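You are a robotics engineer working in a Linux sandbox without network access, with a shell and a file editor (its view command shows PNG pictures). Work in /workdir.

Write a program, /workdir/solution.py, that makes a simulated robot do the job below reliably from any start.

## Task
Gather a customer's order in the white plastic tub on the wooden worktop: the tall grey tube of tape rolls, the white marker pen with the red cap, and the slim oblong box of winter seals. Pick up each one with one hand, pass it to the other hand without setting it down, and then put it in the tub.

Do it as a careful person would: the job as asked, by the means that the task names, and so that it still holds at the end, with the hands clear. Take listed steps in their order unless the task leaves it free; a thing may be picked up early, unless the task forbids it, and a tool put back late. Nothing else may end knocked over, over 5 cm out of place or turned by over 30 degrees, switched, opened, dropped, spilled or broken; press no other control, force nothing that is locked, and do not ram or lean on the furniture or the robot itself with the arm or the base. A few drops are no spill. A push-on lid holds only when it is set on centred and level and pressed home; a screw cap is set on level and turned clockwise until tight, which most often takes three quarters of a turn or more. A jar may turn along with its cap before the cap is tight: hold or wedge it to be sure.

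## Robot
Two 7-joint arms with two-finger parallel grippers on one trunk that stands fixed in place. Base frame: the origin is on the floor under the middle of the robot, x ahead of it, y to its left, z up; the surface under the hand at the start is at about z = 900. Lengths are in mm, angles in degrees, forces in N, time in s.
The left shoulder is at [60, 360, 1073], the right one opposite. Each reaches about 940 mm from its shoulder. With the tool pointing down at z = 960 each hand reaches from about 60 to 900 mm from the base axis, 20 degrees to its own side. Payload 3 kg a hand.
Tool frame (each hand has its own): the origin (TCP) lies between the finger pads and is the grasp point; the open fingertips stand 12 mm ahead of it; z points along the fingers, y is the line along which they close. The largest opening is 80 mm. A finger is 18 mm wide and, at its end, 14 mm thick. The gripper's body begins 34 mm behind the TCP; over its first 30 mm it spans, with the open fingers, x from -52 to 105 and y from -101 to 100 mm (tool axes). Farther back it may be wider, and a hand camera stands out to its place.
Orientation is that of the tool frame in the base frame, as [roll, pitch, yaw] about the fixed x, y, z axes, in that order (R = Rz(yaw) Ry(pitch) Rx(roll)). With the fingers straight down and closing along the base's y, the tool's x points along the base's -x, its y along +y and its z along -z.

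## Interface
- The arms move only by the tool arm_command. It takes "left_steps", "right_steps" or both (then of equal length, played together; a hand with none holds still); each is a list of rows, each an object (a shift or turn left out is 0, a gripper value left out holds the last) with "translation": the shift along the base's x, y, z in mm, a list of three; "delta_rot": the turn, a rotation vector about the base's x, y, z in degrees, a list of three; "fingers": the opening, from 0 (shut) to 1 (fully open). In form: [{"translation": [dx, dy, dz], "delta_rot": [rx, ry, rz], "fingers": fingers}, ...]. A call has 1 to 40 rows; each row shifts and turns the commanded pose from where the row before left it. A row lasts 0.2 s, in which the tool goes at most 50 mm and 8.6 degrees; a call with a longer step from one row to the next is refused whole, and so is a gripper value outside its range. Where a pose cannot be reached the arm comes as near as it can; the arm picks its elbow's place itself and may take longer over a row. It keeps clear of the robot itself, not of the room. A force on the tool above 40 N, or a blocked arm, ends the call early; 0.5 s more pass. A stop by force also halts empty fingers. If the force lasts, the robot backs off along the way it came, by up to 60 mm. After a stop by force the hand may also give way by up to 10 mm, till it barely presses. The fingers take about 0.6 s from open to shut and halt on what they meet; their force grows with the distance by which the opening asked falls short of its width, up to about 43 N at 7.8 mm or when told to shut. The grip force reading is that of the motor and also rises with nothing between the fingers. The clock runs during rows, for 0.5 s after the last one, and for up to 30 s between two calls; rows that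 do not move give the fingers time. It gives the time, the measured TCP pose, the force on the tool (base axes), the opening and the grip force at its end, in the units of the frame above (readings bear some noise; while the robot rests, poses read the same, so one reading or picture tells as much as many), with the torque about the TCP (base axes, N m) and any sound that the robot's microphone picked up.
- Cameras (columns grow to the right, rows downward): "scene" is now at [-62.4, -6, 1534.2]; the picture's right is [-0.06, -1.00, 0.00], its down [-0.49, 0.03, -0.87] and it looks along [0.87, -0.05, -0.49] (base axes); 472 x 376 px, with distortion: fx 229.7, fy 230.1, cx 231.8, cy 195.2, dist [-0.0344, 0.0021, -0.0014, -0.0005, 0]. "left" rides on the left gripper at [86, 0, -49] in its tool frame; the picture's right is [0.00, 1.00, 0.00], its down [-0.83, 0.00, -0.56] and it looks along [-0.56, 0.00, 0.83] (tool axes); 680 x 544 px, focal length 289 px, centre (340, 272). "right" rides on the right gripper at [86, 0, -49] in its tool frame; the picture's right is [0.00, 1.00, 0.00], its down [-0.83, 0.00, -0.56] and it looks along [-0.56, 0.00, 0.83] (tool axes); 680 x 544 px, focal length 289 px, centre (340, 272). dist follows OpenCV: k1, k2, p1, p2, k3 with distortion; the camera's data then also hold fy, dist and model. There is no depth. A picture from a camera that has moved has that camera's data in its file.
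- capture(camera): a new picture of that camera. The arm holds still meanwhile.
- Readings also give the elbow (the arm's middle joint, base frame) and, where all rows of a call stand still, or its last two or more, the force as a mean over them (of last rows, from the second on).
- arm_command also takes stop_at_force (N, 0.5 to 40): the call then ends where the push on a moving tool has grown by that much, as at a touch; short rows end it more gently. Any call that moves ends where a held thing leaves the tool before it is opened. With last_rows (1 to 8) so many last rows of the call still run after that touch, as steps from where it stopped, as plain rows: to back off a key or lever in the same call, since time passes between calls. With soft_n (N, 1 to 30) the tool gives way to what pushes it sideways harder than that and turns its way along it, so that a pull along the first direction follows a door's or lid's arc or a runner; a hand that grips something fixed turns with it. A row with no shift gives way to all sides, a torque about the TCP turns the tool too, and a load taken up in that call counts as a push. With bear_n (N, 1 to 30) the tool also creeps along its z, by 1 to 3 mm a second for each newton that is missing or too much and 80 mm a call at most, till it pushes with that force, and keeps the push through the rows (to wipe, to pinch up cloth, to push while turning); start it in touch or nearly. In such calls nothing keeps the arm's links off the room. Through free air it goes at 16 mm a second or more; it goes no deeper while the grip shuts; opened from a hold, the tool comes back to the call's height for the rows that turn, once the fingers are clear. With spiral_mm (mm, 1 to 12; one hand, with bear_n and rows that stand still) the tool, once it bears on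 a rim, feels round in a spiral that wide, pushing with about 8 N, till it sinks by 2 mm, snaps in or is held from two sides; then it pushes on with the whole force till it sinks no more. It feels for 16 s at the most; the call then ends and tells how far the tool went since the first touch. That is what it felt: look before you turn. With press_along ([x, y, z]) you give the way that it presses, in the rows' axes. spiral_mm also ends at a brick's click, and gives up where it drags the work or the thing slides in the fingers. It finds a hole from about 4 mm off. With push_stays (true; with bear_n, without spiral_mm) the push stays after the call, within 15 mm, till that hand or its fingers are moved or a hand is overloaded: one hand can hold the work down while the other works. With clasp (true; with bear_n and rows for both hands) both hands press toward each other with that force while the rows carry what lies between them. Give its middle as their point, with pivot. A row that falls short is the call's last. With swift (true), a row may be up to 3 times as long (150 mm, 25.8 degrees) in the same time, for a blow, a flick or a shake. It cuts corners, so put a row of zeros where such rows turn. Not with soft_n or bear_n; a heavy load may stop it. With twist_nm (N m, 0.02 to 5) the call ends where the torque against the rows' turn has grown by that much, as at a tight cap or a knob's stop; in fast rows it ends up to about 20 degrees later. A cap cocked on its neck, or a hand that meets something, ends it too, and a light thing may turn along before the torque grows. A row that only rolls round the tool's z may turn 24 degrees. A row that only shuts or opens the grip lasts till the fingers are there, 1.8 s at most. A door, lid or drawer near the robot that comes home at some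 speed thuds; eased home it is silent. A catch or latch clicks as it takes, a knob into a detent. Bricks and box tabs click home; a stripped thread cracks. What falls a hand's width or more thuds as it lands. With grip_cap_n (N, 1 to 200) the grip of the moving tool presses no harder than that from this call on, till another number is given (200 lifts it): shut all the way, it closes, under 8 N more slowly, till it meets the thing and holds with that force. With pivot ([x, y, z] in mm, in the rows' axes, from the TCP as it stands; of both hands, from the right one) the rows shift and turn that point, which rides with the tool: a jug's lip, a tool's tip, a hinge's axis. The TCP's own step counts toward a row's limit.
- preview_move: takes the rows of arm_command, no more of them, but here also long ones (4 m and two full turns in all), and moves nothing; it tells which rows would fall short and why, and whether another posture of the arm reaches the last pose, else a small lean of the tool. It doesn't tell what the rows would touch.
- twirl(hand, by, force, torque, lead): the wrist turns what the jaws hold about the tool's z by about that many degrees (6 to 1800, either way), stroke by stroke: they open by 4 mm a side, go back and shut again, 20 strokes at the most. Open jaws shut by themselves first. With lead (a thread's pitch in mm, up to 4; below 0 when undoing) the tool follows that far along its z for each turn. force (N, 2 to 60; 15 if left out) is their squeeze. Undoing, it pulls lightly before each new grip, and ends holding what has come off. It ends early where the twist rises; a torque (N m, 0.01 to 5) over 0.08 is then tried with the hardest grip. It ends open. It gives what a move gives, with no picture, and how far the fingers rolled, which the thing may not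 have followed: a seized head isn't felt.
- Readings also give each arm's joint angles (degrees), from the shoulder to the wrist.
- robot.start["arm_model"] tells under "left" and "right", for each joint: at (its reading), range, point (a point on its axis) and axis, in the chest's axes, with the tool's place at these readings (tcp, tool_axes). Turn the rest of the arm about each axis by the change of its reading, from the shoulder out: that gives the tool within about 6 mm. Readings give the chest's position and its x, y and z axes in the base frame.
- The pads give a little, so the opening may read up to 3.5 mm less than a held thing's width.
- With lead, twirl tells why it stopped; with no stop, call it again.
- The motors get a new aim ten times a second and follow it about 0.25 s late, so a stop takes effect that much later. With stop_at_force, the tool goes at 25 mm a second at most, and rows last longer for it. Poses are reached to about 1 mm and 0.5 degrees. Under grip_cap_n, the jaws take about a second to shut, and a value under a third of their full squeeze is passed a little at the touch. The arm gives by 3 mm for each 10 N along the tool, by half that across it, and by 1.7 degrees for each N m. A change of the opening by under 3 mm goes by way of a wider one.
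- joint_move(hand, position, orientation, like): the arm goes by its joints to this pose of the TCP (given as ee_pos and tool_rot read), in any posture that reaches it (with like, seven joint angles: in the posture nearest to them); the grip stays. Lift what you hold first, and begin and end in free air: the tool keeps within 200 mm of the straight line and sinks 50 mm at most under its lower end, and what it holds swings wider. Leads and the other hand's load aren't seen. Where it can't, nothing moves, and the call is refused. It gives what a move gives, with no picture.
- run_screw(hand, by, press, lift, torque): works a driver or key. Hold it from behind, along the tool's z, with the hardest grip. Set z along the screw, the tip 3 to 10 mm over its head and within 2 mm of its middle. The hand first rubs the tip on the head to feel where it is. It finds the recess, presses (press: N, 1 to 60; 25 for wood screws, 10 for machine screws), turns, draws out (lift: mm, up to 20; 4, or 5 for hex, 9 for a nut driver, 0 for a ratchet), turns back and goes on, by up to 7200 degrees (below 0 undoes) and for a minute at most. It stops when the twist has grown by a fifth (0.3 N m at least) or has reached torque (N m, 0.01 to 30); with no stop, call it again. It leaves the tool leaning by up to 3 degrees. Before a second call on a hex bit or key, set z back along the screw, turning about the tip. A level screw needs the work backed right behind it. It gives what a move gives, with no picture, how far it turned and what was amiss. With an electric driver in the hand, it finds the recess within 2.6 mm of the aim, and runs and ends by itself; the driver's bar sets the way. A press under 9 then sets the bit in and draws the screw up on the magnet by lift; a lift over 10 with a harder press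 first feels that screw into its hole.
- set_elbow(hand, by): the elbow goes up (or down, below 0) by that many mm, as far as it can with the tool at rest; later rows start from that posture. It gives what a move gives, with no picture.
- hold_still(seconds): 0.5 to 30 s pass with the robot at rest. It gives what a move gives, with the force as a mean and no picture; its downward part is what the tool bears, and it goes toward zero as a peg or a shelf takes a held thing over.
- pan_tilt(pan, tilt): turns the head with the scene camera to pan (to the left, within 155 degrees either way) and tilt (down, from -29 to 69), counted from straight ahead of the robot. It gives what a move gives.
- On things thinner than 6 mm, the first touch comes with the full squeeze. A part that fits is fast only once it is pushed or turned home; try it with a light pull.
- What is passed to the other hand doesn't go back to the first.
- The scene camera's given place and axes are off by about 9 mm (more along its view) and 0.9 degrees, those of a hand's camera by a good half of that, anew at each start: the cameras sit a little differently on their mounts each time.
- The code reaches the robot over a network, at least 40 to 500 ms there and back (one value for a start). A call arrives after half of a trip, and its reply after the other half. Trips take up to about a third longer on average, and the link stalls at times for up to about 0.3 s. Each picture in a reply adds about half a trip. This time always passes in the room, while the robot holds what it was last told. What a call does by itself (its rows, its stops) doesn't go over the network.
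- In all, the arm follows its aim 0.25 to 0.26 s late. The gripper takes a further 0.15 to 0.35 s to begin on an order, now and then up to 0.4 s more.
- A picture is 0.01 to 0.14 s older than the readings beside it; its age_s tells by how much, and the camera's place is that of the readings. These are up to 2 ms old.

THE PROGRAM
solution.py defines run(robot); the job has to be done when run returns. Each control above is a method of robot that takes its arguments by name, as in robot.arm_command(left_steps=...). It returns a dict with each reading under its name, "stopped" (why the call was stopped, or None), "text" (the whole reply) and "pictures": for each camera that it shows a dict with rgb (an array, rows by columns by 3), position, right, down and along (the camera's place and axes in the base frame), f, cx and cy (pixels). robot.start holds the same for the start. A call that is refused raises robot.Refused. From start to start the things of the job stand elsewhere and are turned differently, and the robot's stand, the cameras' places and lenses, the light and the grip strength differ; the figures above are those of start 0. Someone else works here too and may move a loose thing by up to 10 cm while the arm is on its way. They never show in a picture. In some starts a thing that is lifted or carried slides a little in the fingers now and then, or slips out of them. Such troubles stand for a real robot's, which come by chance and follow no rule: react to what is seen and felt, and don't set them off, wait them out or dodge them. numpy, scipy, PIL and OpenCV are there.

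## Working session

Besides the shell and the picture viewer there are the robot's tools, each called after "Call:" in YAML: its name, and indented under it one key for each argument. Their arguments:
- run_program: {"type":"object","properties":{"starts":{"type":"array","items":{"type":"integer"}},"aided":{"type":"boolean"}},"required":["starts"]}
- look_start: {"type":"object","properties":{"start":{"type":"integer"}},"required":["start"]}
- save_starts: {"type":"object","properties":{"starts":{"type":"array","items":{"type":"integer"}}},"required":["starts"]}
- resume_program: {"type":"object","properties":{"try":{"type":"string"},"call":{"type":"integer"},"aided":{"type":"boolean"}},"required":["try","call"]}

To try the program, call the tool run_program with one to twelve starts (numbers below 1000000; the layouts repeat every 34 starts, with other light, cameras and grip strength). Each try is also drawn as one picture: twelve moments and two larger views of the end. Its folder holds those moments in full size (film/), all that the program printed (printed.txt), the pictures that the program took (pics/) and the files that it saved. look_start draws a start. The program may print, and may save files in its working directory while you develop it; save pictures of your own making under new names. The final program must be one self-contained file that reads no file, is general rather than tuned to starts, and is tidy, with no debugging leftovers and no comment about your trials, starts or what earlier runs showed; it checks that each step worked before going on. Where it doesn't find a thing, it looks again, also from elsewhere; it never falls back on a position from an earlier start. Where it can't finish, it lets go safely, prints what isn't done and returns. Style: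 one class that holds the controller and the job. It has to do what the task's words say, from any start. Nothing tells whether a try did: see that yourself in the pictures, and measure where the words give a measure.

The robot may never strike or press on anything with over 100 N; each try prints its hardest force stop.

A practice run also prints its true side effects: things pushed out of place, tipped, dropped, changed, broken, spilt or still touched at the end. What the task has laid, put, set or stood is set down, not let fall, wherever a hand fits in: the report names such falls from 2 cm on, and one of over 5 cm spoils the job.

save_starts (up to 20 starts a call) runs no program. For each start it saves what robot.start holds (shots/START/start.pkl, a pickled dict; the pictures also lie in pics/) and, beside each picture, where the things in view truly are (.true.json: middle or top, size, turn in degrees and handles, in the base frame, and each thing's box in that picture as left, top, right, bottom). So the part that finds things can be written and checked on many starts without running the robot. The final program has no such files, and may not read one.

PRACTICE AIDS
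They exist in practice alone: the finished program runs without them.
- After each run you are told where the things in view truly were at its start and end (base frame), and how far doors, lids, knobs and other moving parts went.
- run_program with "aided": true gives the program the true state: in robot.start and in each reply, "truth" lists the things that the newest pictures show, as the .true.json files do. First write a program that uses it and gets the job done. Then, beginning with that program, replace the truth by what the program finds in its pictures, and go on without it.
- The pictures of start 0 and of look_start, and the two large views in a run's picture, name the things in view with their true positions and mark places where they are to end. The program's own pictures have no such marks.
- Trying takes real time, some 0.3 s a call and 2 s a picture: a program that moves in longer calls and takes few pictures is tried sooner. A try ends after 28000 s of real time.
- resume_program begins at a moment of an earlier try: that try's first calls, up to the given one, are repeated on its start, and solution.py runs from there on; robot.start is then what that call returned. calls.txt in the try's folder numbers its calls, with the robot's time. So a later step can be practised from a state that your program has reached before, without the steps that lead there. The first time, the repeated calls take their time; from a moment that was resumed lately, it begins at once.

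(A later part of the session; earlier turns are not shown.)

View /workdir/runs/029_start87/film.png

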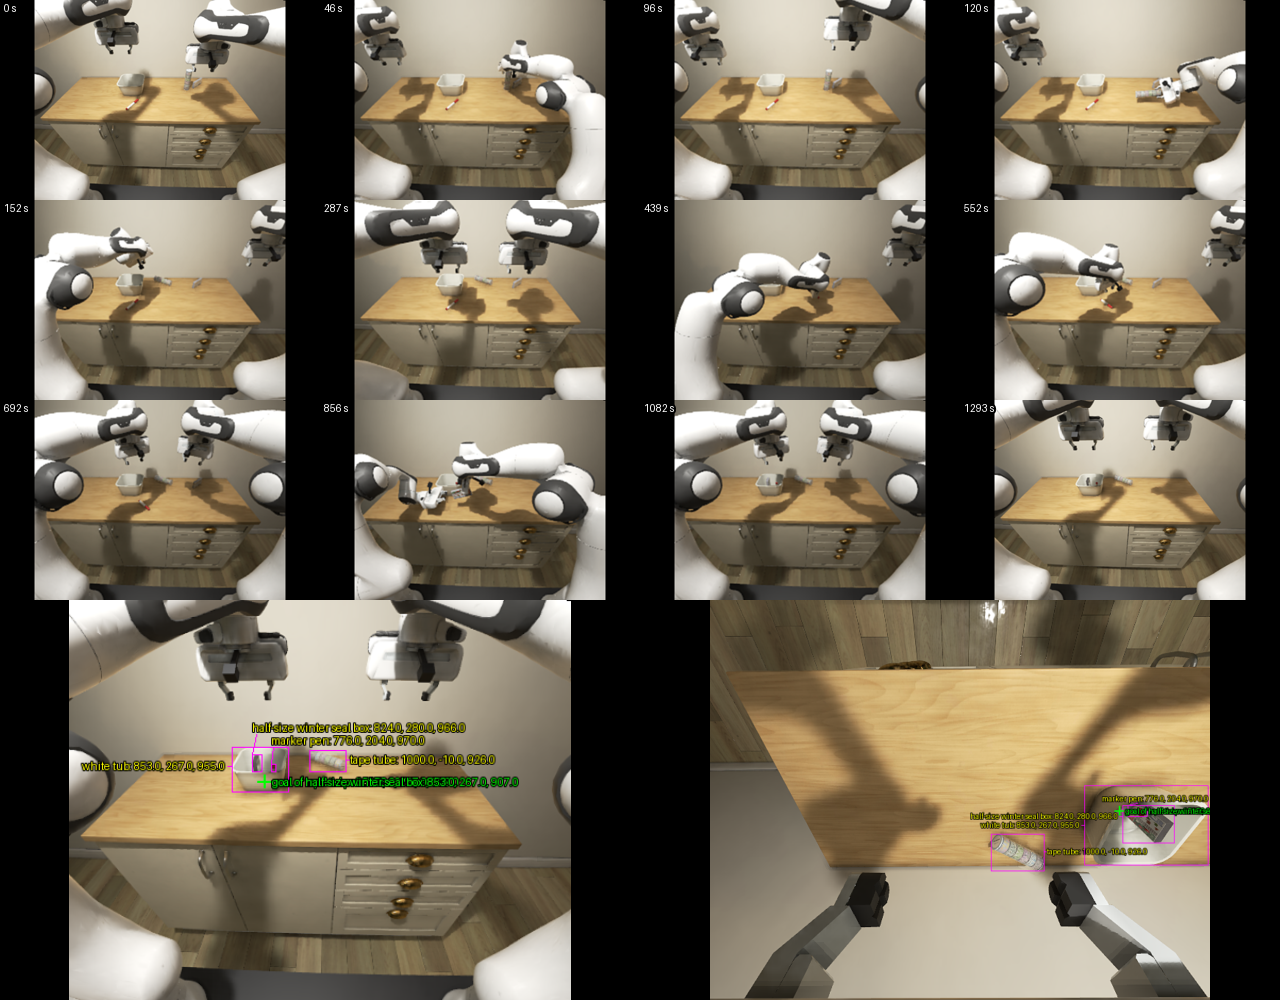

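```bash
cd /workdir; grep -vE "  near|search (pen|tube)|try |fit tub " runs/029_start97/log.txt | sed -n '/pick box/,$p' | cut -c1-190 | head -120
```

```text
 239.3 c109 == pick box
 239.3 c109 packing box right 1.5 0.4 [-45.7  37.   -6.7   3.2 -13.3  11.9  16.    7.1]
 257.4 c115   fit box [26] q0.80 s1.00 err [ 0.8 -1.7  0. ] -1
 265.9 c119 gap right 0 -> 17.2 F [-0.5, 0.7, 0.5] at [ 914.6 -299.   940.5]
 268.8 c122   fit box [27] q0.81 s0.65 err [ 1.2  0.2 -1.6] 1
 268.8 c122   fit box [27] q0.82 s0.66 err [ 5.1 -2.8 -7. ] 2 BIG
 268.8 c122 hold True change [-1.2  0.1 -1.1] [-0.1  6.1 -0.1]
 268.8 c122 == hand_over
 268.8 c122 plan_pass 4.1 [ 617.1  188.4 1053.3] [ 38.5   0.4 -92.3] [ 651.9  260.1 1023.8] [-31.3 -94.9   2.7]
 274.9 c124 STOP stopped in row 10 (right hand): the held thing left the tool; the commanded pose is now the measured one [[-0.1, 1.2, -0.4]]
 276.3 c125 !! hand_over RuntimeError('the box slipped out')
 276.3 c125 == survey
 285.8 c132 search box [28, 29] L1.50 q0.64 s1.00 [ 896.7 -179.9  909. ] err [-1.3  5.1  0. ] 0
 285.8 c132 == pick box
 285.8 c132 packing box right 1.7 0.4 [-40.6  34.1  -6.1   3.9 -17.1  13.8  16.8   8. ]
 311.1 c138   fit box [30] q0.90 s1.00 err [ 1.1 -0.9  0. ] -1
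 316.9 c140 STOP stopped in row 12 (right hand): the force on the tool changed by as much as was asked; the commanded pose now  [[-0.2, 0.4, 0.4]]
 320.1 c142 gap right 0 -> 58.5 F [-0.8, 0.4, 0.2] at [ 867.9 -166.2  916.1]
 322.8 c145   fit box [31] q0.61 s0.57 err [ 3.4  0.1 -0.4] 2
 322.8 c145   fit box [31] q0.70 s0.84 err [  1.3   1.5 -33.3] 3 BIG
 322.8 c145 hold True change [-2.2  0.2 16.9] [-0.5 29.9 -0.3]
 322.8 c145 == set_down
 322.8 c145 touch from [ 864.7 -164.7  949.7] goal [ 864.7 -164.7  978.9]
 332.8 c150 touched at [  0.4   0.  -18.5] F [ 0.7  0.2 -2.1] M [-0.01, 0.0, -0.02]
 334.1 c151 gap right 82 -> 79.8 F [0.1, -0.9, -0.5] at [ 865.2 -164.7  960.5]
 337.4 c153 !! pick RuntimeError('the box has slid to the fingertips')
 337.4 c153 == survey
 345.4 c160 search box [32, 33] L1.45 q0.76 s0.50 [ 898.1 -182.2  909. ] err [3.1 1.8 0. ] 0
 345.4 c160 == pick box
 345.4 c160 packing box right 1.9 0.3 [-45.9  27.   -6.    2.6 -12.1  13.9  17.6   6.3]
 367.7 c166   fit box [34] q0.89 s1.00 err [ 1.8 -0.9  0. ] 0
 375.8 c170 gap right 0 -> 58.7 F [0.3, 0.9, 0.0] at [ 865.  -164.6  915.4]
 378.6 c173   fit box [35] q0.61 s0.58 err [ 3.  -0.2 -0.8] 2
 378.6 c173   fit box [35] q0.70 s0.84 err [  1.2   0.7 -33.4] 3 BIG
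 378.6 c173 hold True change [-3.4  0.3 16.5] [-0.6 29.3 -0. ]
 378.6 c173 == set_down
 378.6 c173 touch from [ 862.  -163.7  950.9] goal [ 862.  -163.7  978. ]
 388.1 c178 touched at [ -0.3   0.7 -19. ] F [-1.1  0.2 -0.6] M [0.0, 0.04, -0.01]
 389.5 c179 gap right 83 -> 79.5 F [0.8, -0.5, 0.0] at [ 861.8 -162.6  958.7]
 392.6 c181 !! pick RuntimeError('the box has slid to the fingertips')
 392.6 c181 == survey
 400.7 c188 search box [36, 37] L1.45 q0.76 s0.50 [ 896.  -181.1  909. ] err [3.  0.9 0. ] 0
 400.7 c188 == pick box
 400.7 c188 packing box right 1.8 0.4 [-47.4  32.   -5.7   3.9 -24.6  13.8  16.2   7. ]
 423.6 c194   fit box [38] q0.90 s1.00 err [ 1.1 -1.3  0. ] 0
 432.6 c198 gap right 0 -> 58.6 F [1.2, -0.4, -0.1] at [ 862.1 -162.2  915.6]
 435.3 c201   fit box [39] q0.60 s0.58 err [ 2.9  0.9 -0.3] 2
 435.3 c201   fit box [39] q0.70 s0.84 err [  0.2   2.9 -31.9] 3 BIG
 435.3 c201 hold True change [-2.   0.6 14.9] [ 0.  29.1  0.2]
 435.3 c201 == set_down
 435.3 c201 touch from [ 859.8 -161.6  951.1] goal [ 859.8 -161.6  976.2]
 444.8 c206 touched at [  0.    0.4 -18.9] F [ 1.3 -0.1 -0.8] M [-0.03, -0.01, 0.01]
 446.0 c207 gap right 83 -> 79.6 F [-0.1, -0.3, 0.0] at [ 859.8 -161.2  957.3]
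 449.5 c209 !! pick RuntimeError('the box has slid to the fingertips')
 449.5 c209 == survey
 458.4 c216 search box [40, 41] L1.40 q0.57 s0.99 [ 884.4 -171.3  909. ] err [-6.6  9.7  0. ] 2 BIG
 458.4 c216 == pick box
 458.4 c216 packing box right 1.2 0.4 [-45.1  31.6  -4.8   1.3  -4.9  15.2  15.    4.9]
 482.5 c224   fit box [42] q0.90 s1.00 err [ 1.4 -1.2  0. ] 1
 482.5 c224 plan_grasp box right 1.5 [ 860.6 -162.   915.8] z [ 23.1 -13.8 -96.3]
 488.0 c228   fit box [43] q0.90 s1.00 err [ 1.3 -1.   0. ] 1
 496.1 c232 gap right 0 -> 58.5 F [-1.2, 0.6, 0.3] at [ 860.6 -161.7  915.7]
 498.9 c235   fit box [44] q0.63 s0.58 err [ 2.8 -0.3 -0.4] 2
 498.9 c235   fit box [44] q0.67 s0.84 err [ -0.7   2.2 -32.9] 2 BIG
 498.9 c235 hold True change [-1.5  0.5 15.8] [ 0.5 30.   0.2]
 498.9 c235 == set_down
 498.9 c235 touch from [ 857.4 -159.1  951.6] goal [ 857.4 -159.1  978.8]
 508.4 c240 touched at [  0.2  -0.5 -18.7] F [ 0.1 -0.2 -1. ] M [0.0, -0.01, 0.0]
 509.9 c241 gap right 82 -> 80.1 F [-0.6, 0.4, -1.0] at [ 857.7 -159.6  960.2]
 513.5 c243 !! pick RuntimeError('the box has slid to the fingertips')
 513.5 c243 == survey
 522.2 c250 search box [45, 46] L1.40 q0.58 s0.91 [ 894.8 -177.8  909. ] err [6.8 1.2 0. ] 1
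 522.2 c250 == pick box
 522.2 c250 packing box right 1.7 0.2 [-46.   30.1  -4.1   1.8 -11.7  14.3  17.3   6.3]
 543.4 c256   fit box [47] q0.90 s1.00 err [ 1.4 -1.3  0. ] -1
 550.5 c259 gap right 0 -> 58.2 F [-0.5, -0.5, -0.3] at [ 857.2 -159.5  916. ]
 553.3 c262   fit box [48] q0.63 s0.57 err [ 2.  -0.8  0.2] 1
 553.3 c262   fit box [48] q0.69 s0.84 err [ -0.5   1.6 -32.2] 1 BIG
 553.3 c262 hold True change [-1.8  0.5 16. ] [-0.1 29.7 -0.1]
 553.3 c262 == set_down
 553.3 c262 touch from [ 854.7 -157.6  950.3] goal [ 854.7 -157.6  978.5]
 563.1 c267 touched at [ -0.2  -0.4 -18.4] F [ 0.1  0.7 -0.6] M [0.01, 0.01, -0.02]
 564.6 c268 gap right 82 -> 79.9 F [-1.1, -0.1, 1.1] at [ 854.5 -158.   960.1]
 568.2 c270 !! pick RuntimeError('the box has slid to the fingertips')
 568.2 c270 == survey
 577.4 c279 search box [49, 50] L1.50 q0.70 s0.73 [ 885.5 -177.   909. ] err [0.5 1.  0. ] -0
 577.4 c279 == pick box
 577.4 c279 packing box right 1.2 0.3 [-46.1  30.3  -5.2   2.1 -10.3  13.7  17.5   6.9]
 600.3 c287   fit box [51] q0.90 s1.00 err [ 2.2 -0.6  0. ] -0
 608.6 c291 gap right 0 -> 58.4 F [-1.3, -0.4, 0.2] at [ 854.8 -157.7  916. ]
 611.4 c294   fit box [52] q0.63 s0.58 err [ 2.7 -1.2 -0.9] 1
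 611.4 c294   fit box [52] q0.69 s0.83 err [  1.6  -0.  -34.4] 2 BIG
 611.4 c294 hold True change [-4.5  0.  18.7] [-0.1 30.  -0.4]
 611.4 c294 == set_down
 611.4 c294 touch from [ 852.6 -156.3  949.9] goal [ 852.6 -156.3  980.3]
 621.2 c299 touched at [  0.3  -0.1 -18.5] F [ 0.2  0.8 -0.9] M [0.0, 0.01, 0.02]
 622.6 c300 gap right 82 -> 80.1 F [0.9, -0.7, -0.5] at [ 852.9 -156.4  961.9]
 625.9 c302 !! pick RuntimeError('the box has slid to the fingertips')
 625.9 c302 == survey
 634.8 c309 search box [53, 54] L1.50 q0.71 s0.72 [ 883.8 -175.6  909. ] err [-0.2  0.4  0. ] -1
 634.8 c309 == pick box
 634.8 c309 packing box right 1.2 0.4 [-45.5  31.8  -5.5   3.2 -18.2  14.2  16.    6.7]
 661.9 c317   fit box [55] q0.89 s1.00 err [ 1.4 -1.4  0. ] -0
 670.3 c321 gap right 0 -> 58.5 F [-1.0, -0.3, 0.3] at [ 854.5 -157.9  915.9]
 673.2 c324   fit box [56] q0.62 s0.57 err [ 3.4 -0.6 -0.8] 2
 673.2 c324   fit box [56] q0.67 s0.84 err [  0.1   2.2 -34.3] 2 BIG
 673.2 c324 hold True change [-0.4  0.4 16.7] [-0.1 30.8  0.1]
 673.2 c324 == set_down
 673.2 c324 touch from [ 852.  -157.   950.7] goal [ 852.  -157.   980.7]
 683.1 c329 touched at [ -1.2  -0.1 -18.7] F [ 0.3  0.1 -0.1] M [0.01, 0.01, -0.03]
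 684.6 c330 gap right 82 -> 80.1 F [-0.1, 0.2, -0.1] at [ 850.8 -157.1  962.1]
 688.0 c332 !! pick RuntimeError('the box has slid to the fingertips')
 688.0 c332 == check_result
 688.0 c332 == look_into_tub
 706.1 c342 in tub pen [57, 58] q0.41 s0.61 [844.5 146.  968.3] err [-1.5  3.   0.3] 1 115 [902.0, 1033.0]
 706.1 c342 == survey
 716.1 c351 search box [59, 60] L1.53 q0.65 s1.00 [ 879.4 -171.3  909. ] err [-0.6  4.7  0. ] 1
 716.1 c351 == pick box
 716.1 c351 packing box right 1.0 0.4 [-37.2  42.   -6.7   1.6  -7.3  12.9  15.9   6.6]
 741.0 c357   fit box [61] q0.90 s1.00 err [ 1.7 -0.8  0. ] -0
```

```bash
cd /workdir; grep -vE "  near|search (pen|tube|box)|try " runs/029_start94/log.txt | cut -c1-190 | head -170
```

```text
   0.0 c0   == survey
   4.7 c7   search tub [2, 3] L1.76 q0.90 s0.89 [ 750.9  269.5 1008. ] err [ 1.9 -1.5  0. ] -1
   4.7 c7   == pick tube
   4.7 c7   packing tube right 0.0 0.4 [ 60.5  15.3  -0.5  -0.  -20.2  17.4  17.2   2.8]
  35.5 c13    fit box [4] q0.79 s1.00 err [1.  0.5 0. ] -0
  35.5 c13    fit tube [4] q0.70 s1.00 err [-0.4 -0.1  0. ] 0
  42.8 c17  gap right 0 -> 51.9 F [0.8, 1.0, 0.3] at [ 768.1 -303.3 1056.9]
  45.0 c20    fit tube [5] q0.69 s0.75 err [ 2.2  0.2 -0.9] 2
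  45.0 c20    fit tube [5] q0.58 s0.83 err [  5.6   0.9 -22.4] 1 BIG
  45.0 c20  hold True change [-4.  -0.2  0.8] [ 0.2  1.3 -0.1]
  45.0 c20  == hand_over
  45.0 c20  plan_pass 2.4 [ 667.4 -313.7 1027.8] [-4.2 99.5 -9.3] [ 659.7 -173.8 1020.1] [ -1.4 -96.4 -26.6]
  61.1 c27    fit tube [6, 7] q0.68 s0.84 err [ 0.4 -0.3 -0.6] 0
  61.1 c27    fit tube [6, 7] q0.68 s0.84 err [ 0.5 -0.4 -0.6] 1
  61.1 c27  hold True change [ 2.6  0.7 -0.9] [ 0.2 -1.1 -0.2]
  67.9 c32    fit tube [8, 9] q0.61 s0.84 err [ 0.3 -1.5 -2.4] -1
  67.9 c32    fit tube [8, 9] q0.61 s0.85 err [-0.1 -1.1 -2.3] -1
  67.9 c32  hold True change [-0.8  0.2 -1. ] [ 0.5 -0.9  0.1]
  71.0 c33  gap left 0 -> 51.9 F [-0.8, -0.2, -0.2] at [ 661.  -175.7 1020. ]
  72.2 c34  gap right 76 -> 76.1 F [0.0, 0.0, 0.1] at [ 668.7 -313.  1028.7]
  73.7 c35  == put
  79.7 c37  plan_put tube left 0.4 [ 53.    2.8  -0.1   0.  160.6 -35.4  18.8   0.8]
  87.0 c39  STOP stopped in row 20 (left hand): the held thing left the tool; the commanded pose is now the measured one [[-0.6, 0.1, 0.1]]
  88.1 c40  !! put RuntimeError('the tube slipped out')
  88.1 c40  == survey
  95.0 c47    fit tub [10, 11] q0.84 s0.87 err [ 2.  -1.6  0. ] -1
  95.0 c47  == pick tube
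  95.0 c47  packing tube right 1.0 0.4 [ 60.3  22.5   0.2  -0.  -12.2  13.8  17.6   4.4]
 124.2 c53    fit box [12] q0.76 s0.53 err [ 0.1 -1.3  0. ] 0
 124.2 c53    fit tube [12] q0.39 s1.00 err [ 36.5  20.9 -57. ] 47 BIG
 124.2 c53  plan_grasp tube right 2.3 [799.9  92.1 938.2] z [ 29.8  29.4 -90.8]
 130.2 c57    fit tube [13] q0.36 s1.00 err [ 37.   13.3 -57. ] 47 BIG
 137.3 c61  gap right 0 -> 51.6 F [0.0, -1.6, 0.2] at [799.9  84.8 939. ]
 139.8 c64    fit tube [14] q0.42 s0.49 err [19.1 23.6  2.4] -12 BIG
 139.8 c64    fit tube [14] q0.71 s0.63 err [ -9.8 -13.    1.7] -30 BIG
 139.8 c64  hold True change [ 20.3   0.4 -24.1] [-0.1 29.7  0. ]
 139.8 c64  == hand_over
 139.8 c64  plan_pass 1243.5 [ 679.   -28.9 1115.4] [ 88.7 -24.6 -39. ] [ 659.    11.3 1175.2] [ 22.5 -54.9 -80.5]
 139.8 c64  !! hand_over RuntimeError('the hands have no room to pass the tube')
 139.8 c64  == hand_over
 139.8 c64  plan_pass 1243.1 [ 641.6   46.2 1046.5] [ 91.  -12.2 -39.7] [ 616.3   86.3 1104.2] [ 29.9 -55.5 -77.6]
 139.8 c64  !! hand_over RuntimeError('the hands have no room to pass the tube')
 139.8 c64  == hand_over
 139.8 c64  plan_pass 1243.5 [ 693.8   37.5 1061.3] [ 82.9 -18.1 -52.9] [ 674.7   91.7 1108.9] [ 21.8 -74.8 -62.7]
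 139.8 c64  !! hand_over RuntimeError('the hands have no room to pass the tube')
 139.8 c64  == set_aside
 148.5 c66  == set_down
 150.9 c67  STOP stopped in row 8 (right hand): the force on the tool changed by as much as was asked; the commanded pose now l [[-0.6, -0.1, -0.3]]
 152.0 c68  gap right 76 -> 75.5 F [-0.5, -0.2, -0.3] at [ 702.7 -146.7 1002.7]
 154.8 c70  == survey
 165.3 c77    fit tub [15, 16] q0.72 s0.77 err [ 1.6 -3.1  0. ] -0
 165.3 c77  == pick tube
 165.3 c77  packing tube right 0.1 0.6 [ 54.8  32.6   0.3  -0.7 -34.6  14.5  17.8   6.7]
 197.9 c83    fit tube [17] q0.76 s0.87 err [ 1.1 -0.9  0. ] 0
 204.4 c86  gap right 0 -> 51.9 F [0.1, 0.2, 0.1] at [ 731.9 -216.2  930.9]
 206.7 c89    fit tube [18] q0.71 s0.59 err [ 1.3 -2.3 -4. ] -1
 206.7 c89    fit tube [18] q0.71 s0.65 err [  7.1 -16.5  -5.8] -2 BIG
 206.7 c89  hold True change [-1.7 -0.   4. ] [-0.1  1.9 -0.7]
 206.7 c89  == hand_over
 206.7 c89  plan_pass 2.3 [ 666.5 -206.6 1006.2] [ 16.1  58.2 -79.7] [ 680.8 -118.1 1049.8] [  2.9 -73.2 -68.1]
 219.7 c96    fit tube [19, 20] q0.61 s0.73 err [ 0.4 -0.9 -3.9] -0
 219.7 c96    fit tube [19, 20] q0.62 s0.73 err [ 0.5 -0.7 -3.2] -0
 219.7 c96  hold True change [-0.2  0.3 -1. ] [ 0.3 -1.  -0.1]
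 226.2 c101   fit tube [21, 22] q0.62 s0.75 err [ 0.6 -3.2 -4.4] 0
 226.2 c101   fit tube [21, 22] q0.62 s0.77 err [ 0.4 -3.4 -6. ] -1
 226.2 c101 hold True change [-2.   0.6 -1.2] [ 0.2 -0.7 -0.1]
 229.7 c102 gap left 0 -> 51.7 F [-0.1, -0.3, 0.5] at [ 680.7 -118.1 1049.2]
 230.9 c103 gap right 76 -> 75.8 F [-0.3, 0.0, 0.2] at [ 666.6 -206.8 1006.5]
 232.3 c104 == put
 238.2 c106 plan_put tube left 0.7 [ 54.8  31.6  -1.2   0.1 -33.5  14.7  17.7   7.2]
 250.7 c113   fit tube [23, 24] q0.37 s0.78 err [ 0.6 -2.5  0. ] -0
 250.7 c113   fit tube [23, 24] q0.36 s0.78 err [ 0.5 -3.1  0.3] -0
 250.7 c113 hold True change [-1.7  0.1 -4.9] [-0.   0.3 -0.2]
 250.7 c113   fit tub [23, 24] q1.00 s0.73 err [ 0.5 -0.7  0. ] 0
 250.7 c113   fit pen [23, 24] q0.80 s0.80 err [-2.9 -0.6 -0.4] -1
 250.7 c113   fit box [23, 24] q0.76 s0.60 err [ 0.1 -2.5  0. ] -1
 250.7 c113 plan_put tube left 0.6 [ 54.8  32.1  -0.7   0.1 -32.1  14.6  17.8   7.4]
 264.4 c116 touch from [ 810.5  334.7 1071.5] goal [ 811.1  334.2 1061.7]
 266.5 c117 STOP stopped in row 7 (left hand): the force on the tool changed by as much as was asked; the commanded pose now li [[0.1, -0.2, 0.6]]
 269.2 c119 touched at [-0.   0.5  0.7] F [0.6 0.5 3. ] M [-0.01, 0.04, -0.04]
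 271.2 c120 gap left 76 -> 75.9 F [0.9, 0.3, 0.5] at [ 811.   334.8 1062.3]
 275.1 c125 in tub tube [25, 26] q0.41 s0.99 [815.4 334.6 993.1] err [ 1.4 -1.4  0.1] 0 180 [904.0, 1082.0]
 275.1 c125 == pick pen
 275.1 c125 packing pen right 0.0 3.3 [ 18.8  41.  -39.9   8.6 -18.8 -32.5   9.9   7. ]
 290.2 c131   fit pen [27] q1.03 s1.00 err [-0.5  0.  -0.4] -1
 296.7 c135 gap right 0 -> 19.3 F [0.1, 0.8, 0.4] at [572.9 -60.5 915.2]
 298.9 c138   fit pen [28] q0.93 s0.82 err [ 0.6  4.1 -3.4] -1
 298.9 c138   fit pen [28] q0.94 s0.81 err [ 0.7  4.4 -3.4] -1
 298.9 c138 hold True change [-4.9  0.2  2.8] [-0.2 -0.1  0.1]
 298.9 c138 == hand_over
 298.9 c138 plan_pass 2.0 [ 718.3 -182.5  977.8] [  3.1  77.8 -62.7] [ 702.9 -106.8 1032.5] [-14.8 -95.5 -25.6]
 314.4 c145   fit pen [29, 30] q0.76 s0.89 err [ 1.2  0.6 -2.7] -0
 314.4 c145   fit pen [29, 30] q0.76 s0.87 err [ 0.9  0.8 -2.3] -0
 314.4 c145 hold True change [ 3.   0.6 -1.3] [-0.  -2.5 -0.1]
 320.2 c150   fit pen [31, 32] q0.89 s0.87 err [ 0.7  0.4 -0. ] 0
 320.2 c150   fit pen [31, 32] q0.88 s0.87 err [ 0.6  0.4 -0.6] -0
 320.2 c150 hold True change [ 2.1  0.  -1.9] [ 0.1 -0.2 -0.1]
 322.8 c151 gap left 0 -> 16.6 F [2.9, 0.5, 0.7] at [ 701.3 -102.7 1031.5]
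 323.9 c152 gap right 43 -> 43.1 F [-0.2, -0.7, 0.5] at [ 718.3 -181.3  978.5]
 325.3 c153 == put
 330.6 c155 plan_put pen left 0.6 [  18.1   41.4  -39.8    9.1 -169.4   40.4    8.2    7.8]
 345.2 c162   fit pen [33, 34] q0.61 s0.66 err [ 1.8 -1.3 -0.4] 0
 345.2 c162   fit pen [33, 34] q0.60 s0.66 err [ 1.7 -1.5 -0.5] 0
 345.2 c162 hold True change [-3.2  0.8  0.5] [-0.1  0.8 -0.3]
 345.2 c162   fit tub [33, 34] q0.93 s0.86 err [ 1.8 -1.1  0. ] -0
 345.2 c162   fit box [34] q0.81 s1.00 err [ 1.1 -2.2  0. ] 0
 345.2 c162 plan_put pen left 0.9 [  18.4   42.7  -38.4    9.  -168.7   39.8    9.4    7. ]
 354.8 c163 touch from [ 699.8  361.4 1015.5] goal [ 700.5  362.1 1005.7]
 357.2 c164 STOP stopped in row 9 (left hand): the force on the tool changed by as much as was asked; the commanded pose now li [[-0.1, 0.7, 0.2]]
 358.6 c165 touched at [ 0.4  0.3 -3. ] F [-0.5  0.5  2.6] M [-0.03, -0.12, 0.01]
 359.8 c166 gap left 40 -> 40.3 F [-0.2, 0.3, 0.6] at [ 700.4  362.1 1002.1]
 364.0 c171 in tub pen [35, 36] q0.39 s0.71 [735.1 352.7 951. ] err [ 2.1 -2.3 -0. ] -2 139 [900.0, 1002.0]
 364.0 c171 == pick box
 364.0 c171 packing box right 1.2 0.1 [-16.5 -35.5  -1.1  -0.4  29.8   1.3  17.9   4.8]
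 374.9 c177   fit box [37] q0.81 s1.00 err [ 0.7 -0.2  0. ] -0
 381.6 c181 gap right 0 -> 17.5 F [0.0, -0.4, 0.5] at [861.5 -70.7 941.9]
 383.9 c184   fit box [38] q0.77 s0.66 err [0.4 1.3 0.5] 0
 383.9 c184   fit box [38] q0.77 s0.66 err [ 1.1  1.8 -1.6] -0
 383.9 c184 hold True change [-2.  -0.3 -0.7] [ 0.2  0.5 -0.1]
 383.9 c184 == hand_over
 383.9 c184 plan_pass 5.5 [ 649.7   26.6 1172.8] [  8.3  21.2 -97.4] [ 660.7  107.9 1148.3] [-11.9 -98.4  13.3]
 389.2 c186 STOP stopped in row 12 (right hand): the held thing left the tool; the commanded pose is now the measured one [[-0.2, -0.4, 0.0]]
 390.2 c187 !! hand_over RuntimeError('the box slipped out')
 390.2 c187 == survey
 397.7 c194   fit tub [39, 40] q0.81 s0.85 err [ 1.9 -2.   0. ] 0
 397.7 c194 == pick box
 397.7 c194 packing box right 0.1 0.0 [-21.3 -32.6  -3.2   0.6  -3.6  -2.2  17.7   2.4]
 417.1 c200   fit box [41] q0.92 s1.00 err [ 0.9 -0.2  0. ] -0
 423.9 c204 gap right 0 -> 58.5 F [-0.3, 0.4, 0.6] at [741.7 -47.4 914.5]
 426.1 c207   fit box [42] q0.81 s0.77 err [ 1.3  2.7 -0.5] -0
 426.1 c207   fit box [42] q0.79 s0.79 err [ 1.3  4.2 -1.2] -0
 426.1 c207 hold True change [-2.  -0.7  0.7] [-0.1 -0.3  0. ]
 426.1 c207 == hand_over
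 426.1 c207 plan_pass 6.2 [ 677.7 -128.8  999.9] [-13.3  71.7 -68.4] [ 679.7  -60.2 1045.4] [ -7.3 -79.  -60.9]
 432.0 c210 set_elbow right 50.24561232765427 [-14.5, 28.1, 28.6, 100.6, 39.7, 60.6, -101.1]
 436.5 c215   fit box [43, 44] q0.71 s0.69 err [0.8 0.5 0.5] -0
 436.5 c215   fit box [43, 44] q0.72 s0.69 err [ 1.2 -0.6  0.1] -1
 436.5 c215 hold True change [ 2.8  0.  -1.2] [ 0.1  0.3 -0. ]
 442.0 c220   fit box [45, 46] q0.65 s0.66 err [ 0.8 -0.9 -0.2] -1
 442.0 c220   fit box [45, 46] q0.66 s0.66 err [ 0.7 -1.  -0.2] 0
 442.0 c220 hold True change [ 1.4  0.1 -0.9] [0.2 0.6 0.1]
 444.8 c221 gap left 0 -> 17.8 F [0.5, 0.2, 0.5] at [ 680.4  -61.2 1044. ]
 445.9 c222 gap right 83 -> 79.7 F [-0.5, 0.5, -0.2] at [ 678.8 -128.1  999.9]
 447.3 c223 == put
 452.9 c225 plan_put box left 0.5 [-23.4 -32.4  -2.8   0.2  -1.6  -2.2  17.8   2. ]
 456.7 c227 STOP stopped in row 10 (left hand): the held thing left the tool; the commanded pose is now the measured one [[-0.5, 0.6, 0.5]]
 457.7 c228 !! put RuntimeError('the box slipped out')
 457.7 c228 == survey
 464.5 c235   fit tub [47] q0.77 s1.00 err [ 0.5 -2.5  0. ] 0
 464.5 c235 == pick box
 464.5 c235 packing box right 0.1 0.0 [-20.5 -20.6  -0.9   0.2   3.2   4.5  18.    0.5]
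 481.2 c241   fit box [49] q0.91 s1.00 err [1.3 0.5 0. ] -0
 488.1 c245 gap right 0 -> 58.6 F [-0.6, 0.2, 0.9] at [661.9 -78.6 915.3]
 490.2 c246 STOP stopped in row 3 (right hand): the held thing left the tool; the commanded pose is now the measured one [[-0.8, -0.4, 0.4]]
 491.3 c247 !! pick RuntimeError('the box slipped out')
 491.3 c247 == survey
 498.1 c254   fit tub [50] q0.76 s1.00 err [ 0.7 -2.4  0. ] 0
 498.1 c254 == pick box
 498.1 c254 packing box right 0.1 0.0 [  0.2 -36.4  -2.4  -0.6  14.9  -0.1  17.4   1.6]
 515.5 c260   fit box [52] q0.92 s1.00 err [0.6 0.1 0. ] -0
 520.3 c262 STOP stopped in row 10 (right hand): the force on the tool changed by as much as was asked; the commanded pose now  [[-0.1, 0.8, 2.1]]
 521.5 c263 !! pick RuntimeError('the way to the box is not free')
 521.5 c263 == survey
 532.3 c270   fit tub [53, 54] q0.71 s0.77 err [ 2.9 -2.1  0. ] 1
 532.3 c270 == pick box
 532.3 c270 packing box right 0.2 0.0 [-40.8 -18.   -1.2  -0.4  22.1   3.   17.5   2.1]
 553.8 c276   fit box [55] q0.92 s1.00 err [1.  0.5 0. ] -0
 560.8 c280 gap right 0 -> 58.5 F [-0.4, 0.5, -0.1] at [ 720.1 -153.3  914.5]
 563.0 c283   fit box [56] q0.83 s0.73 err [-0.5  2.8 -1. ] -0
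 563.0 c283   fit box [56] q0.82 s0.73 err [-0.8  3.4 -1.3] -0
```

```bash
cd /workdir; ls; wc -l src/*.py; cat src/1_head.py
```

```text
dev
pics
runs
shots
solution.py
src
src_corner
src_ctx5
start0
tools_list.py
  299 src/1_head.py
  165 src/2_vision.py
  313 src/3_see.py
  438 src/4_plan.py
  119 src/5_move.py
  252 src/6_job.py
 1586 total
"""Packs a tape tube, a marker pen and a seal box into a tub, passing each from hand to hand.

Lengths are in mm and angles in degrees. A pose is a 4 x 4 matrix, and most helpers take whole
stacks of poses. The long axis of every thing is the z axis of its pose.
"""
from collections import namedtuple
from copy import copy
from itertools import cycle, islice, product
from types import SimpleNamespace

import cv2
import numpy as np
from scipy.optimize import least_squares
from scipy.spatial.transform import Rotation

# A prism along z whose cross-section is a rectangle with rounded corners.
Solid = namedtuple("Solid", "half corner")

ORDER = ("tube", "pen", "box")
SHAPES = {
    "tube": Solid((26.0, 26.0, 89.0), 26.0),
    "pen": Solid((8.4, 8.4, 67.5), 8.4),
    "box": Solid((30.0, 9.0, 62.5), 0.0),
    "tub": Solid((106.0, 106.0, 2.0), 45.0),  # the rim alone
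}
# The ways in which each can rest: (turn about x, turn about y, height of its middle).
RESTS = {
    "tube": ((0, 0, 89.0), (0, 90, 26.0)),
    "pen": ((0, 90, 8.6),),
    "box": ((0, 90, 30.0), (90, 0, 9.0), (0, 0, 62.5)),
    "tub": ((0, 0, 108.0),),
}
PEN_CAP = 21.0  # how far from the pen's middle its red cap begins

RECOGNISED = 0.28  # the least quality of a fit that counts as the thing itself
IN_TUB = 0.2  # the same against the tub's pale inside
IDENTIFIED = 0.9  # the least likeness by which a thing is told from the others
INFEASIBLE = 25.0  # a plan that costs more is not carried out

TOP = 900.0  # height of the worktop
FLOOR = TOP + 4.0  # of the tub
RIM = TOP + 110.0
UP = np.array([0.0, 0.0, 1.0])
WALLS = np.array([[1.0, 0, 0], [0, 1, 0], [-1, 0, 0], [0, -1, 0]])  # directions in the tub's frame
CORNERS = 61.0 * (WALLS + np.roll(WALLS, 1, axis=0))  # middles of the tub's rounded corners

OTHER = {"left": "right", "right": "left"}
SIDE = {"left": 1.0, "right": -1.0}
SHOULDER = {"left": np.array([60.0, 360.0, 1073.0]), "right": np.array([60.0, -360.0, 1073.0])}
UPPER_ARM, FOREARM, WRIST_OFFSET, WRIST_TO_TCP = 326.6, 392.8, 88.0, 207.0
FULL_GAP = 80.0
RELEASE = 24.0  # by how much the jaws open to let go
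HOVER = 70.0  # how far from a grip a hand stops to look
CAMERA_AT, CAMERA_ALONG = np.array([86.0, 0.0, -49.0]), np.array([-0.56, 0.0, 0.83])  # in the tool frame
# Where the left hand goes to look over the worktop (x, y, z, heading); the right one mirrors it.
VIEWPOINTS = ((570, 190, 1340, 0), (620, 470, 1290, -35), (490, 170, 1260, 0), (660, 170, 1240, 35))
# Palm, rear block, camera and its stalk, as (middle, half size) in the tool frame.
HAND_BODY = (((0, 0, -46), (26, 101, 12)), ((0, 0, -84), (32, 103, 28)),
             ((-41, 0, -55), (11, 15, 20)), ((88, 0, -51), (17, 14, 17)),
             ((52, 0, -68), (22, 6, 12)))
# Points on the top, bottom and inner edge of a fully open finger pad, as its camera sees them.
PAD_EDGES = np.array([[9.0, 45.0, 9.3], [-9.0, 45.0, -5.2], [-8.0, 40.0, 9.8]])


# ---------------------------------------------------------------- geometry

def unit(v):
    return v / np.maximum(np.linalg.norm(v, axis=-1, keepdims=True), 1e-9)


def dot(a, b):
    return np.sum(a * b, axis=-1, keepdims=True)


def ramp(value, start, full):
    """0 up to `start`, 1 at `full`, and rising as a square."""
    return np.maximum((value - start) / (full - start), 0.0) ** 2


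def shift(x=0.0, y=0.0, z=0.0):
    offset = np.stack(np.broadcast_arrays(x, y, z), axis=-1)
    pose = np.tile(np.eye(4), offset.shape[:-1] + (1, 1))
    pose[..., :3, 3] = offset
    return pose


def turn(axis, angle):
    angle = np.radians(angle)
    i, j = {"x": (1, 2), "y": (2, 0), "z": (0, 1)}[axis]
    pose = np.tile(np.eye(4), np.shape(angle) + (1, 1))
    pose[..., i, i] = pose[..., j, j] = np.cos(angle)
    pose[..., j, i] = np.sin(angle)
    pose[..., i, j] = -np.sin(angle)
    return pose


def spin(rotvec):
    """The turn by a rotation vector in degrees."""
    pose = np.tile(np.eye(4), np.shape(rotvec)[:-1] + (1, 1))
    pose[..., :3, :3] = Rotation.from_rotvec(rotvec, degrees=True).as_matrix()
    return pose


def swing(a, b):
    """Rotation vector of the least turn that takes direction a to direction b."""
    axis = np.cross(a, b)
    angle = np.arctan2(np.linalg.norm(axis, axis=-1, keepdims=True), dot(a, b))
    return unit(axis) * np.degrees(angle)


def tight(room, wanted, least):
    """Cost of a clearance: none from `wanted` on, prohibitive under `least`."""
    return 3 * ramp(room, wanted, least) + 10 * ramp(room, least, least - 3)


def moved(pose, offset):
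    pose = np.array(np.broadcast_arrays(pose, np.zeros(np.shape(offset)[:-1] + (4, 4)))[0])
    pose[..., :3, 3] += offset
    return pose


def turned(pose, rotation):
    """The pose turned about its own origin by a rotation given in the outer frame."""
    result = rotation @ pose
    result[..., :3, 3] = pose[..., :3, 3]
    return result


def inverse(pose):
    return np.linalg.inv(pose)


def transform(pose, points):
    return points @ np.swapaxes(pose[..., :3, :3], -1, -2) + pose[..., None, :3, 3]


def rotvec_between(a, b):
    return Rotation.from_matrix(b[..., :3, :3] @ np.swapaxes(a[..., :3, :3], -1, -2)).as_rotvec(True)


def close(a, b, length, angle):
    """Whether two poses differ by less than a length and an angle."""
    return np.linalg.norm((a - b)[:3, 3]) < length and np.linalg.norm(rotvec_between(a, b)) < angle


def resting(rest, x, y, yaw):
    about_x, about_y, height = rest
    return shift(x, y, TOP + height) @ turn("z", yaw) @ turn("x", about_x) @ turn("y", about_y)


def outline(solid):
    """Corners of the polygon that stands for the solid's cross-section, anticlockwise."""
    (half_x, half_y, _), radius = solid
    corners = []
    for quarter, (sx, sy) in enumerate(((1, 1), (-1, 1), (-1, -1), (1, -1))):
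        for angle in np.radians(90 * quarter + np.arange(11.25, 90, 22.5)) if radius else (0.0,):
            corners.append([sx * (half_x - radius) + 1.01 * radius * np.cos(angle),
                            sy * (half_y - radius) + 1.01 * radius * np.sin(angle)])
    return np.array(corners)


def corners_of(solid):
    ring, half_z = outline(solid), solid.half[2]
    return np.vstack([np.c_[ring, np.full(len(ring), z)] for z in (-half_z, half_z)])


def lowered(poses, solid, height):
    """The poses shifted up or down so that the solid's lowest point is at a height."""
    lowest = transform(poses, corners_of(solid))[..., 2].min(axis=-1, keepdims=True)
    return moved(poses, (height - lowest) * UP)


def surface(solid, spacing):
    """Points spread over the solid's surface."""
    axes = [np.linspace(-h, h, int(np.ceil(2 * h / spacing)) + 1) for h in solid.half]
    points = np.stack(np.meshgrid(*axes), axis=-1).reshape(-1, 3)
    points = points[np.any(np.abs(points) >= np.array(solid.half) - 1e-6, axis=1)]
    if solid.corner:
        points[:, :2] = unit(points[:, :2]) * np.abs(points[:, :2]).max(axis=1, keepdims=True)
    return points


def extruded(across, along):
    """Signed distance to a prism, from those to its cross-section and to its ends."""
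    outside = np.sqrt(np.maximum(across, 0) ** 2 + np.maximum(along, 0) ** 2)
    return outside + np.minimum(np.maximum(across, along), 0)


def distance(solid, points):
    """Signed distance to the solid from points in its own frame."""
    (half_x, half_y, half_z), radius = solid
    x, y, z = (np.abs(points[..., k]) for k in range(3))
    return extruded(extruded(x - (half_x - radius), y - (half_y - radius)) - radius, z - half_z)


def beyond_wall(tub, points):
    """How far points lie outside the inner face of the tub's tapering wall, or of its extension."""
    local = transform(inverse(tub), points)
    depth = np.clip(RIM - points[..., 2], 0.0, RIM - TOP)
    x, y = (np.abs(local[..., k]) - 61.0 + 0.075 * depth for k in range(2))
    return extruded(x, y) - 35.0 + 0.05 * depth


def tub_distance(tub, points):
    return extruded(np.abs(beyond_wall(tub, points) - 5.0) - 5.0, points[..., 2] - RIM)


def pen_lean(tub, feet, ways, gap):
    """How far the pen leans from feet on the tub's floor along level ways, till a gap from the wall."""
    radius, _, half = SHAPES["pen"].half
    rays = (feet * (1, 1, 0) + RIM * UP)[..., None, :] + ways[..., None, :] * np.arange(250.0)[:, None]
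    run = np.sum(beyond_wall(tub, rays) < 0, axis=-1) - radius - gap
    return np.degrees(np.maximum(np.arctan(run / (RIM - FLOOR)), np.arcsin(np.clip(run / (2 * half), -1, 1))))


def settled(name, pose, tub):
    """Where a thing ends that is let go in the tub: the pen against the wall, the others upright."""
    solid, axis = SHAPES[name], -UP
    foot = pose @ shift(z=solid.half[2])
    if name == "pen":
        way = unit(pose[:3, 2] * (-1, -1, 0))
        lean = np.radians(pen_lean(tub, foot[:3, 3], way, 0.0))
        axis = -np.sin(lean) * way - np.cos(lean) * UP
    return lowered(turned(foot, spin(swing(pose[:3, 2], axis))) @ shift(z=-solid.half[2]), solid, FLOOR)


def hand_parts(gap):
    """The boxes that make up a hand, as (middle, solid) in the tool frame; fingers come first."""
    parts = [part for side in (-1, 1) for part in (
        ((0, side * (gap / 2 + 7), 3), (9, 7, 9)), ((0, side * (gap / 2 + 17), -20), (10, 10, 14)))]
    return [(np.array(middle, float), Solid(half, 0.0)) for middle, half in parts + list(HAND_BODY)]


def hand_points(gap):
    parts = hand_parts(gap)
    spacings = (18, 28, 18, 28, 16, 50, 30, 18, 24)
    return np.vstack([middle + surface(solid, s) for (middle, solid), s in zip(parts, spacings)])


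def hand_distance(parts, points):
    return np.min([distance(solid, points - middle) for middle, solid in parts], axis=0)


def posture(hand, tools):
    """The elbow-up posture of an arm for tool poses.

    Gives its strain (0 at ease, over 10 at a limit), the wrist's roll, and balls round its links.
    """
    mirror = np.array([1.0, -SIDE[hand], 1.0])
    x, z = tools[..., :3, 0] * mirror, tools[..., :3, 2] * mirror
    hub = (tools[..., :3, 3] - SHOULDER[hand]) * mirror - WRIST_TO_TCP * z
    fore = unit(unit(hub) * [1.0, 1.0, 0.0] - 0.1 * UP)
    for _ in range(5):
        out = unit(fore - dot(fore, z) * z)
        wrist = hub - WRIST_OFFSET * out
        span = np.linalg.norm(wrist, axis=-1, keepdims=True)
        line = wrist / span
        lift = unit(UP - dot(UP, line) * line)
        length = np.clip(span, 150.0, UPPER_ARM + FOREARM - 3.0)
        bend = np.arccos((FOREARM ** 2 + length ** 2 - UPPER_ARM ** 2) / (2 * FOREARM * length))
        dip = bend + np.radians(12.1)
        fore = np.cos(dip) * line - np.sin(dip) * lift
    under = -np.sin(dip) * line - np.cos(dip) * lift
    twist = np.degrees(np.arctan2(dot(z, np.cross(fore, under)), dot(z, under)))[..., 0]
    flex = np.degrees(np.arccos(np.clip(dot(z, fore), -1, 1)))[..., 0]
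    roll = np.degrees(np.arctan2(dot(x, np.cross(out, z)), -dot(x, out)))[..., 0]
    roll = (roll + 225.0) % 360.0 - 225.0
    span = span[..., 0]
    strain = (ramp(span, 660, 710) + 10 * ramp(span, 710, 718) + ramp(span, 380, 330)
              + ramp(np.abs(twist), 90, 110) + 2 * ramp(flex, 40, 15) + 10 * ramp(flex, 15, 8)
              + ramp(flex, 125, 140))
    elbow = wrist - FOREARM * (np.cos(bend) * line - np.sin(bend) * lift)
    bulge = unit(np.cross(out, z))
    balls = [elbow, 0.65 * elbow + 0.35 * wrist, 0.3 * elbow + 0.7 * wrist + 30 * bulge, wrist,
             wrist + 75 * bulge, hub - 35 * z, hub + 20 * z, hub + 70 * z]
    return SimpleNamespace(
        strain=strain, roll=roll, roll_strain=ramp(np.abs(roll + 45), 135, 144),
        balls=np.stack(balls, axis=-2) * mirror + SHOULDER[hand],
        radii=np.array([85.0, 70, 70, 62, 58, 55, 55, 68]))


def promising(cost, guesses, count):
    return guesses[np.argsort(cost(guesses))[:count]]


def minimise(cost, guesses, rng, rounds=4, count=200):
    """Cross-entropy search from a cloud of guesses; gives the best parameters and their cost."""
    costs = cost(guesses)
    for _ in range(rounds):
        best = np.argsort(costs)[:max(count // 12, 8)]
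        guesses, costs = guesses[best], costs[best]
        pairs = rng.integers(len(best), size=(3, count))
        trials = (guesses[pairs[0] // 2] + rng.uniform(0.1, 0.8, (count, 1))
                  * (guesses[pairs[1]] - guesses[pairs[2]])
                  + rng.normal(size=(count, guesses.shape[1])) * 0.25 * guesses.std(axis=0))
        guesses, costs = np.vstack([guesses, trials]), np.r_[costs, cost(trials)]
    return guesses[np.argmin(costs)], costs.min()
```

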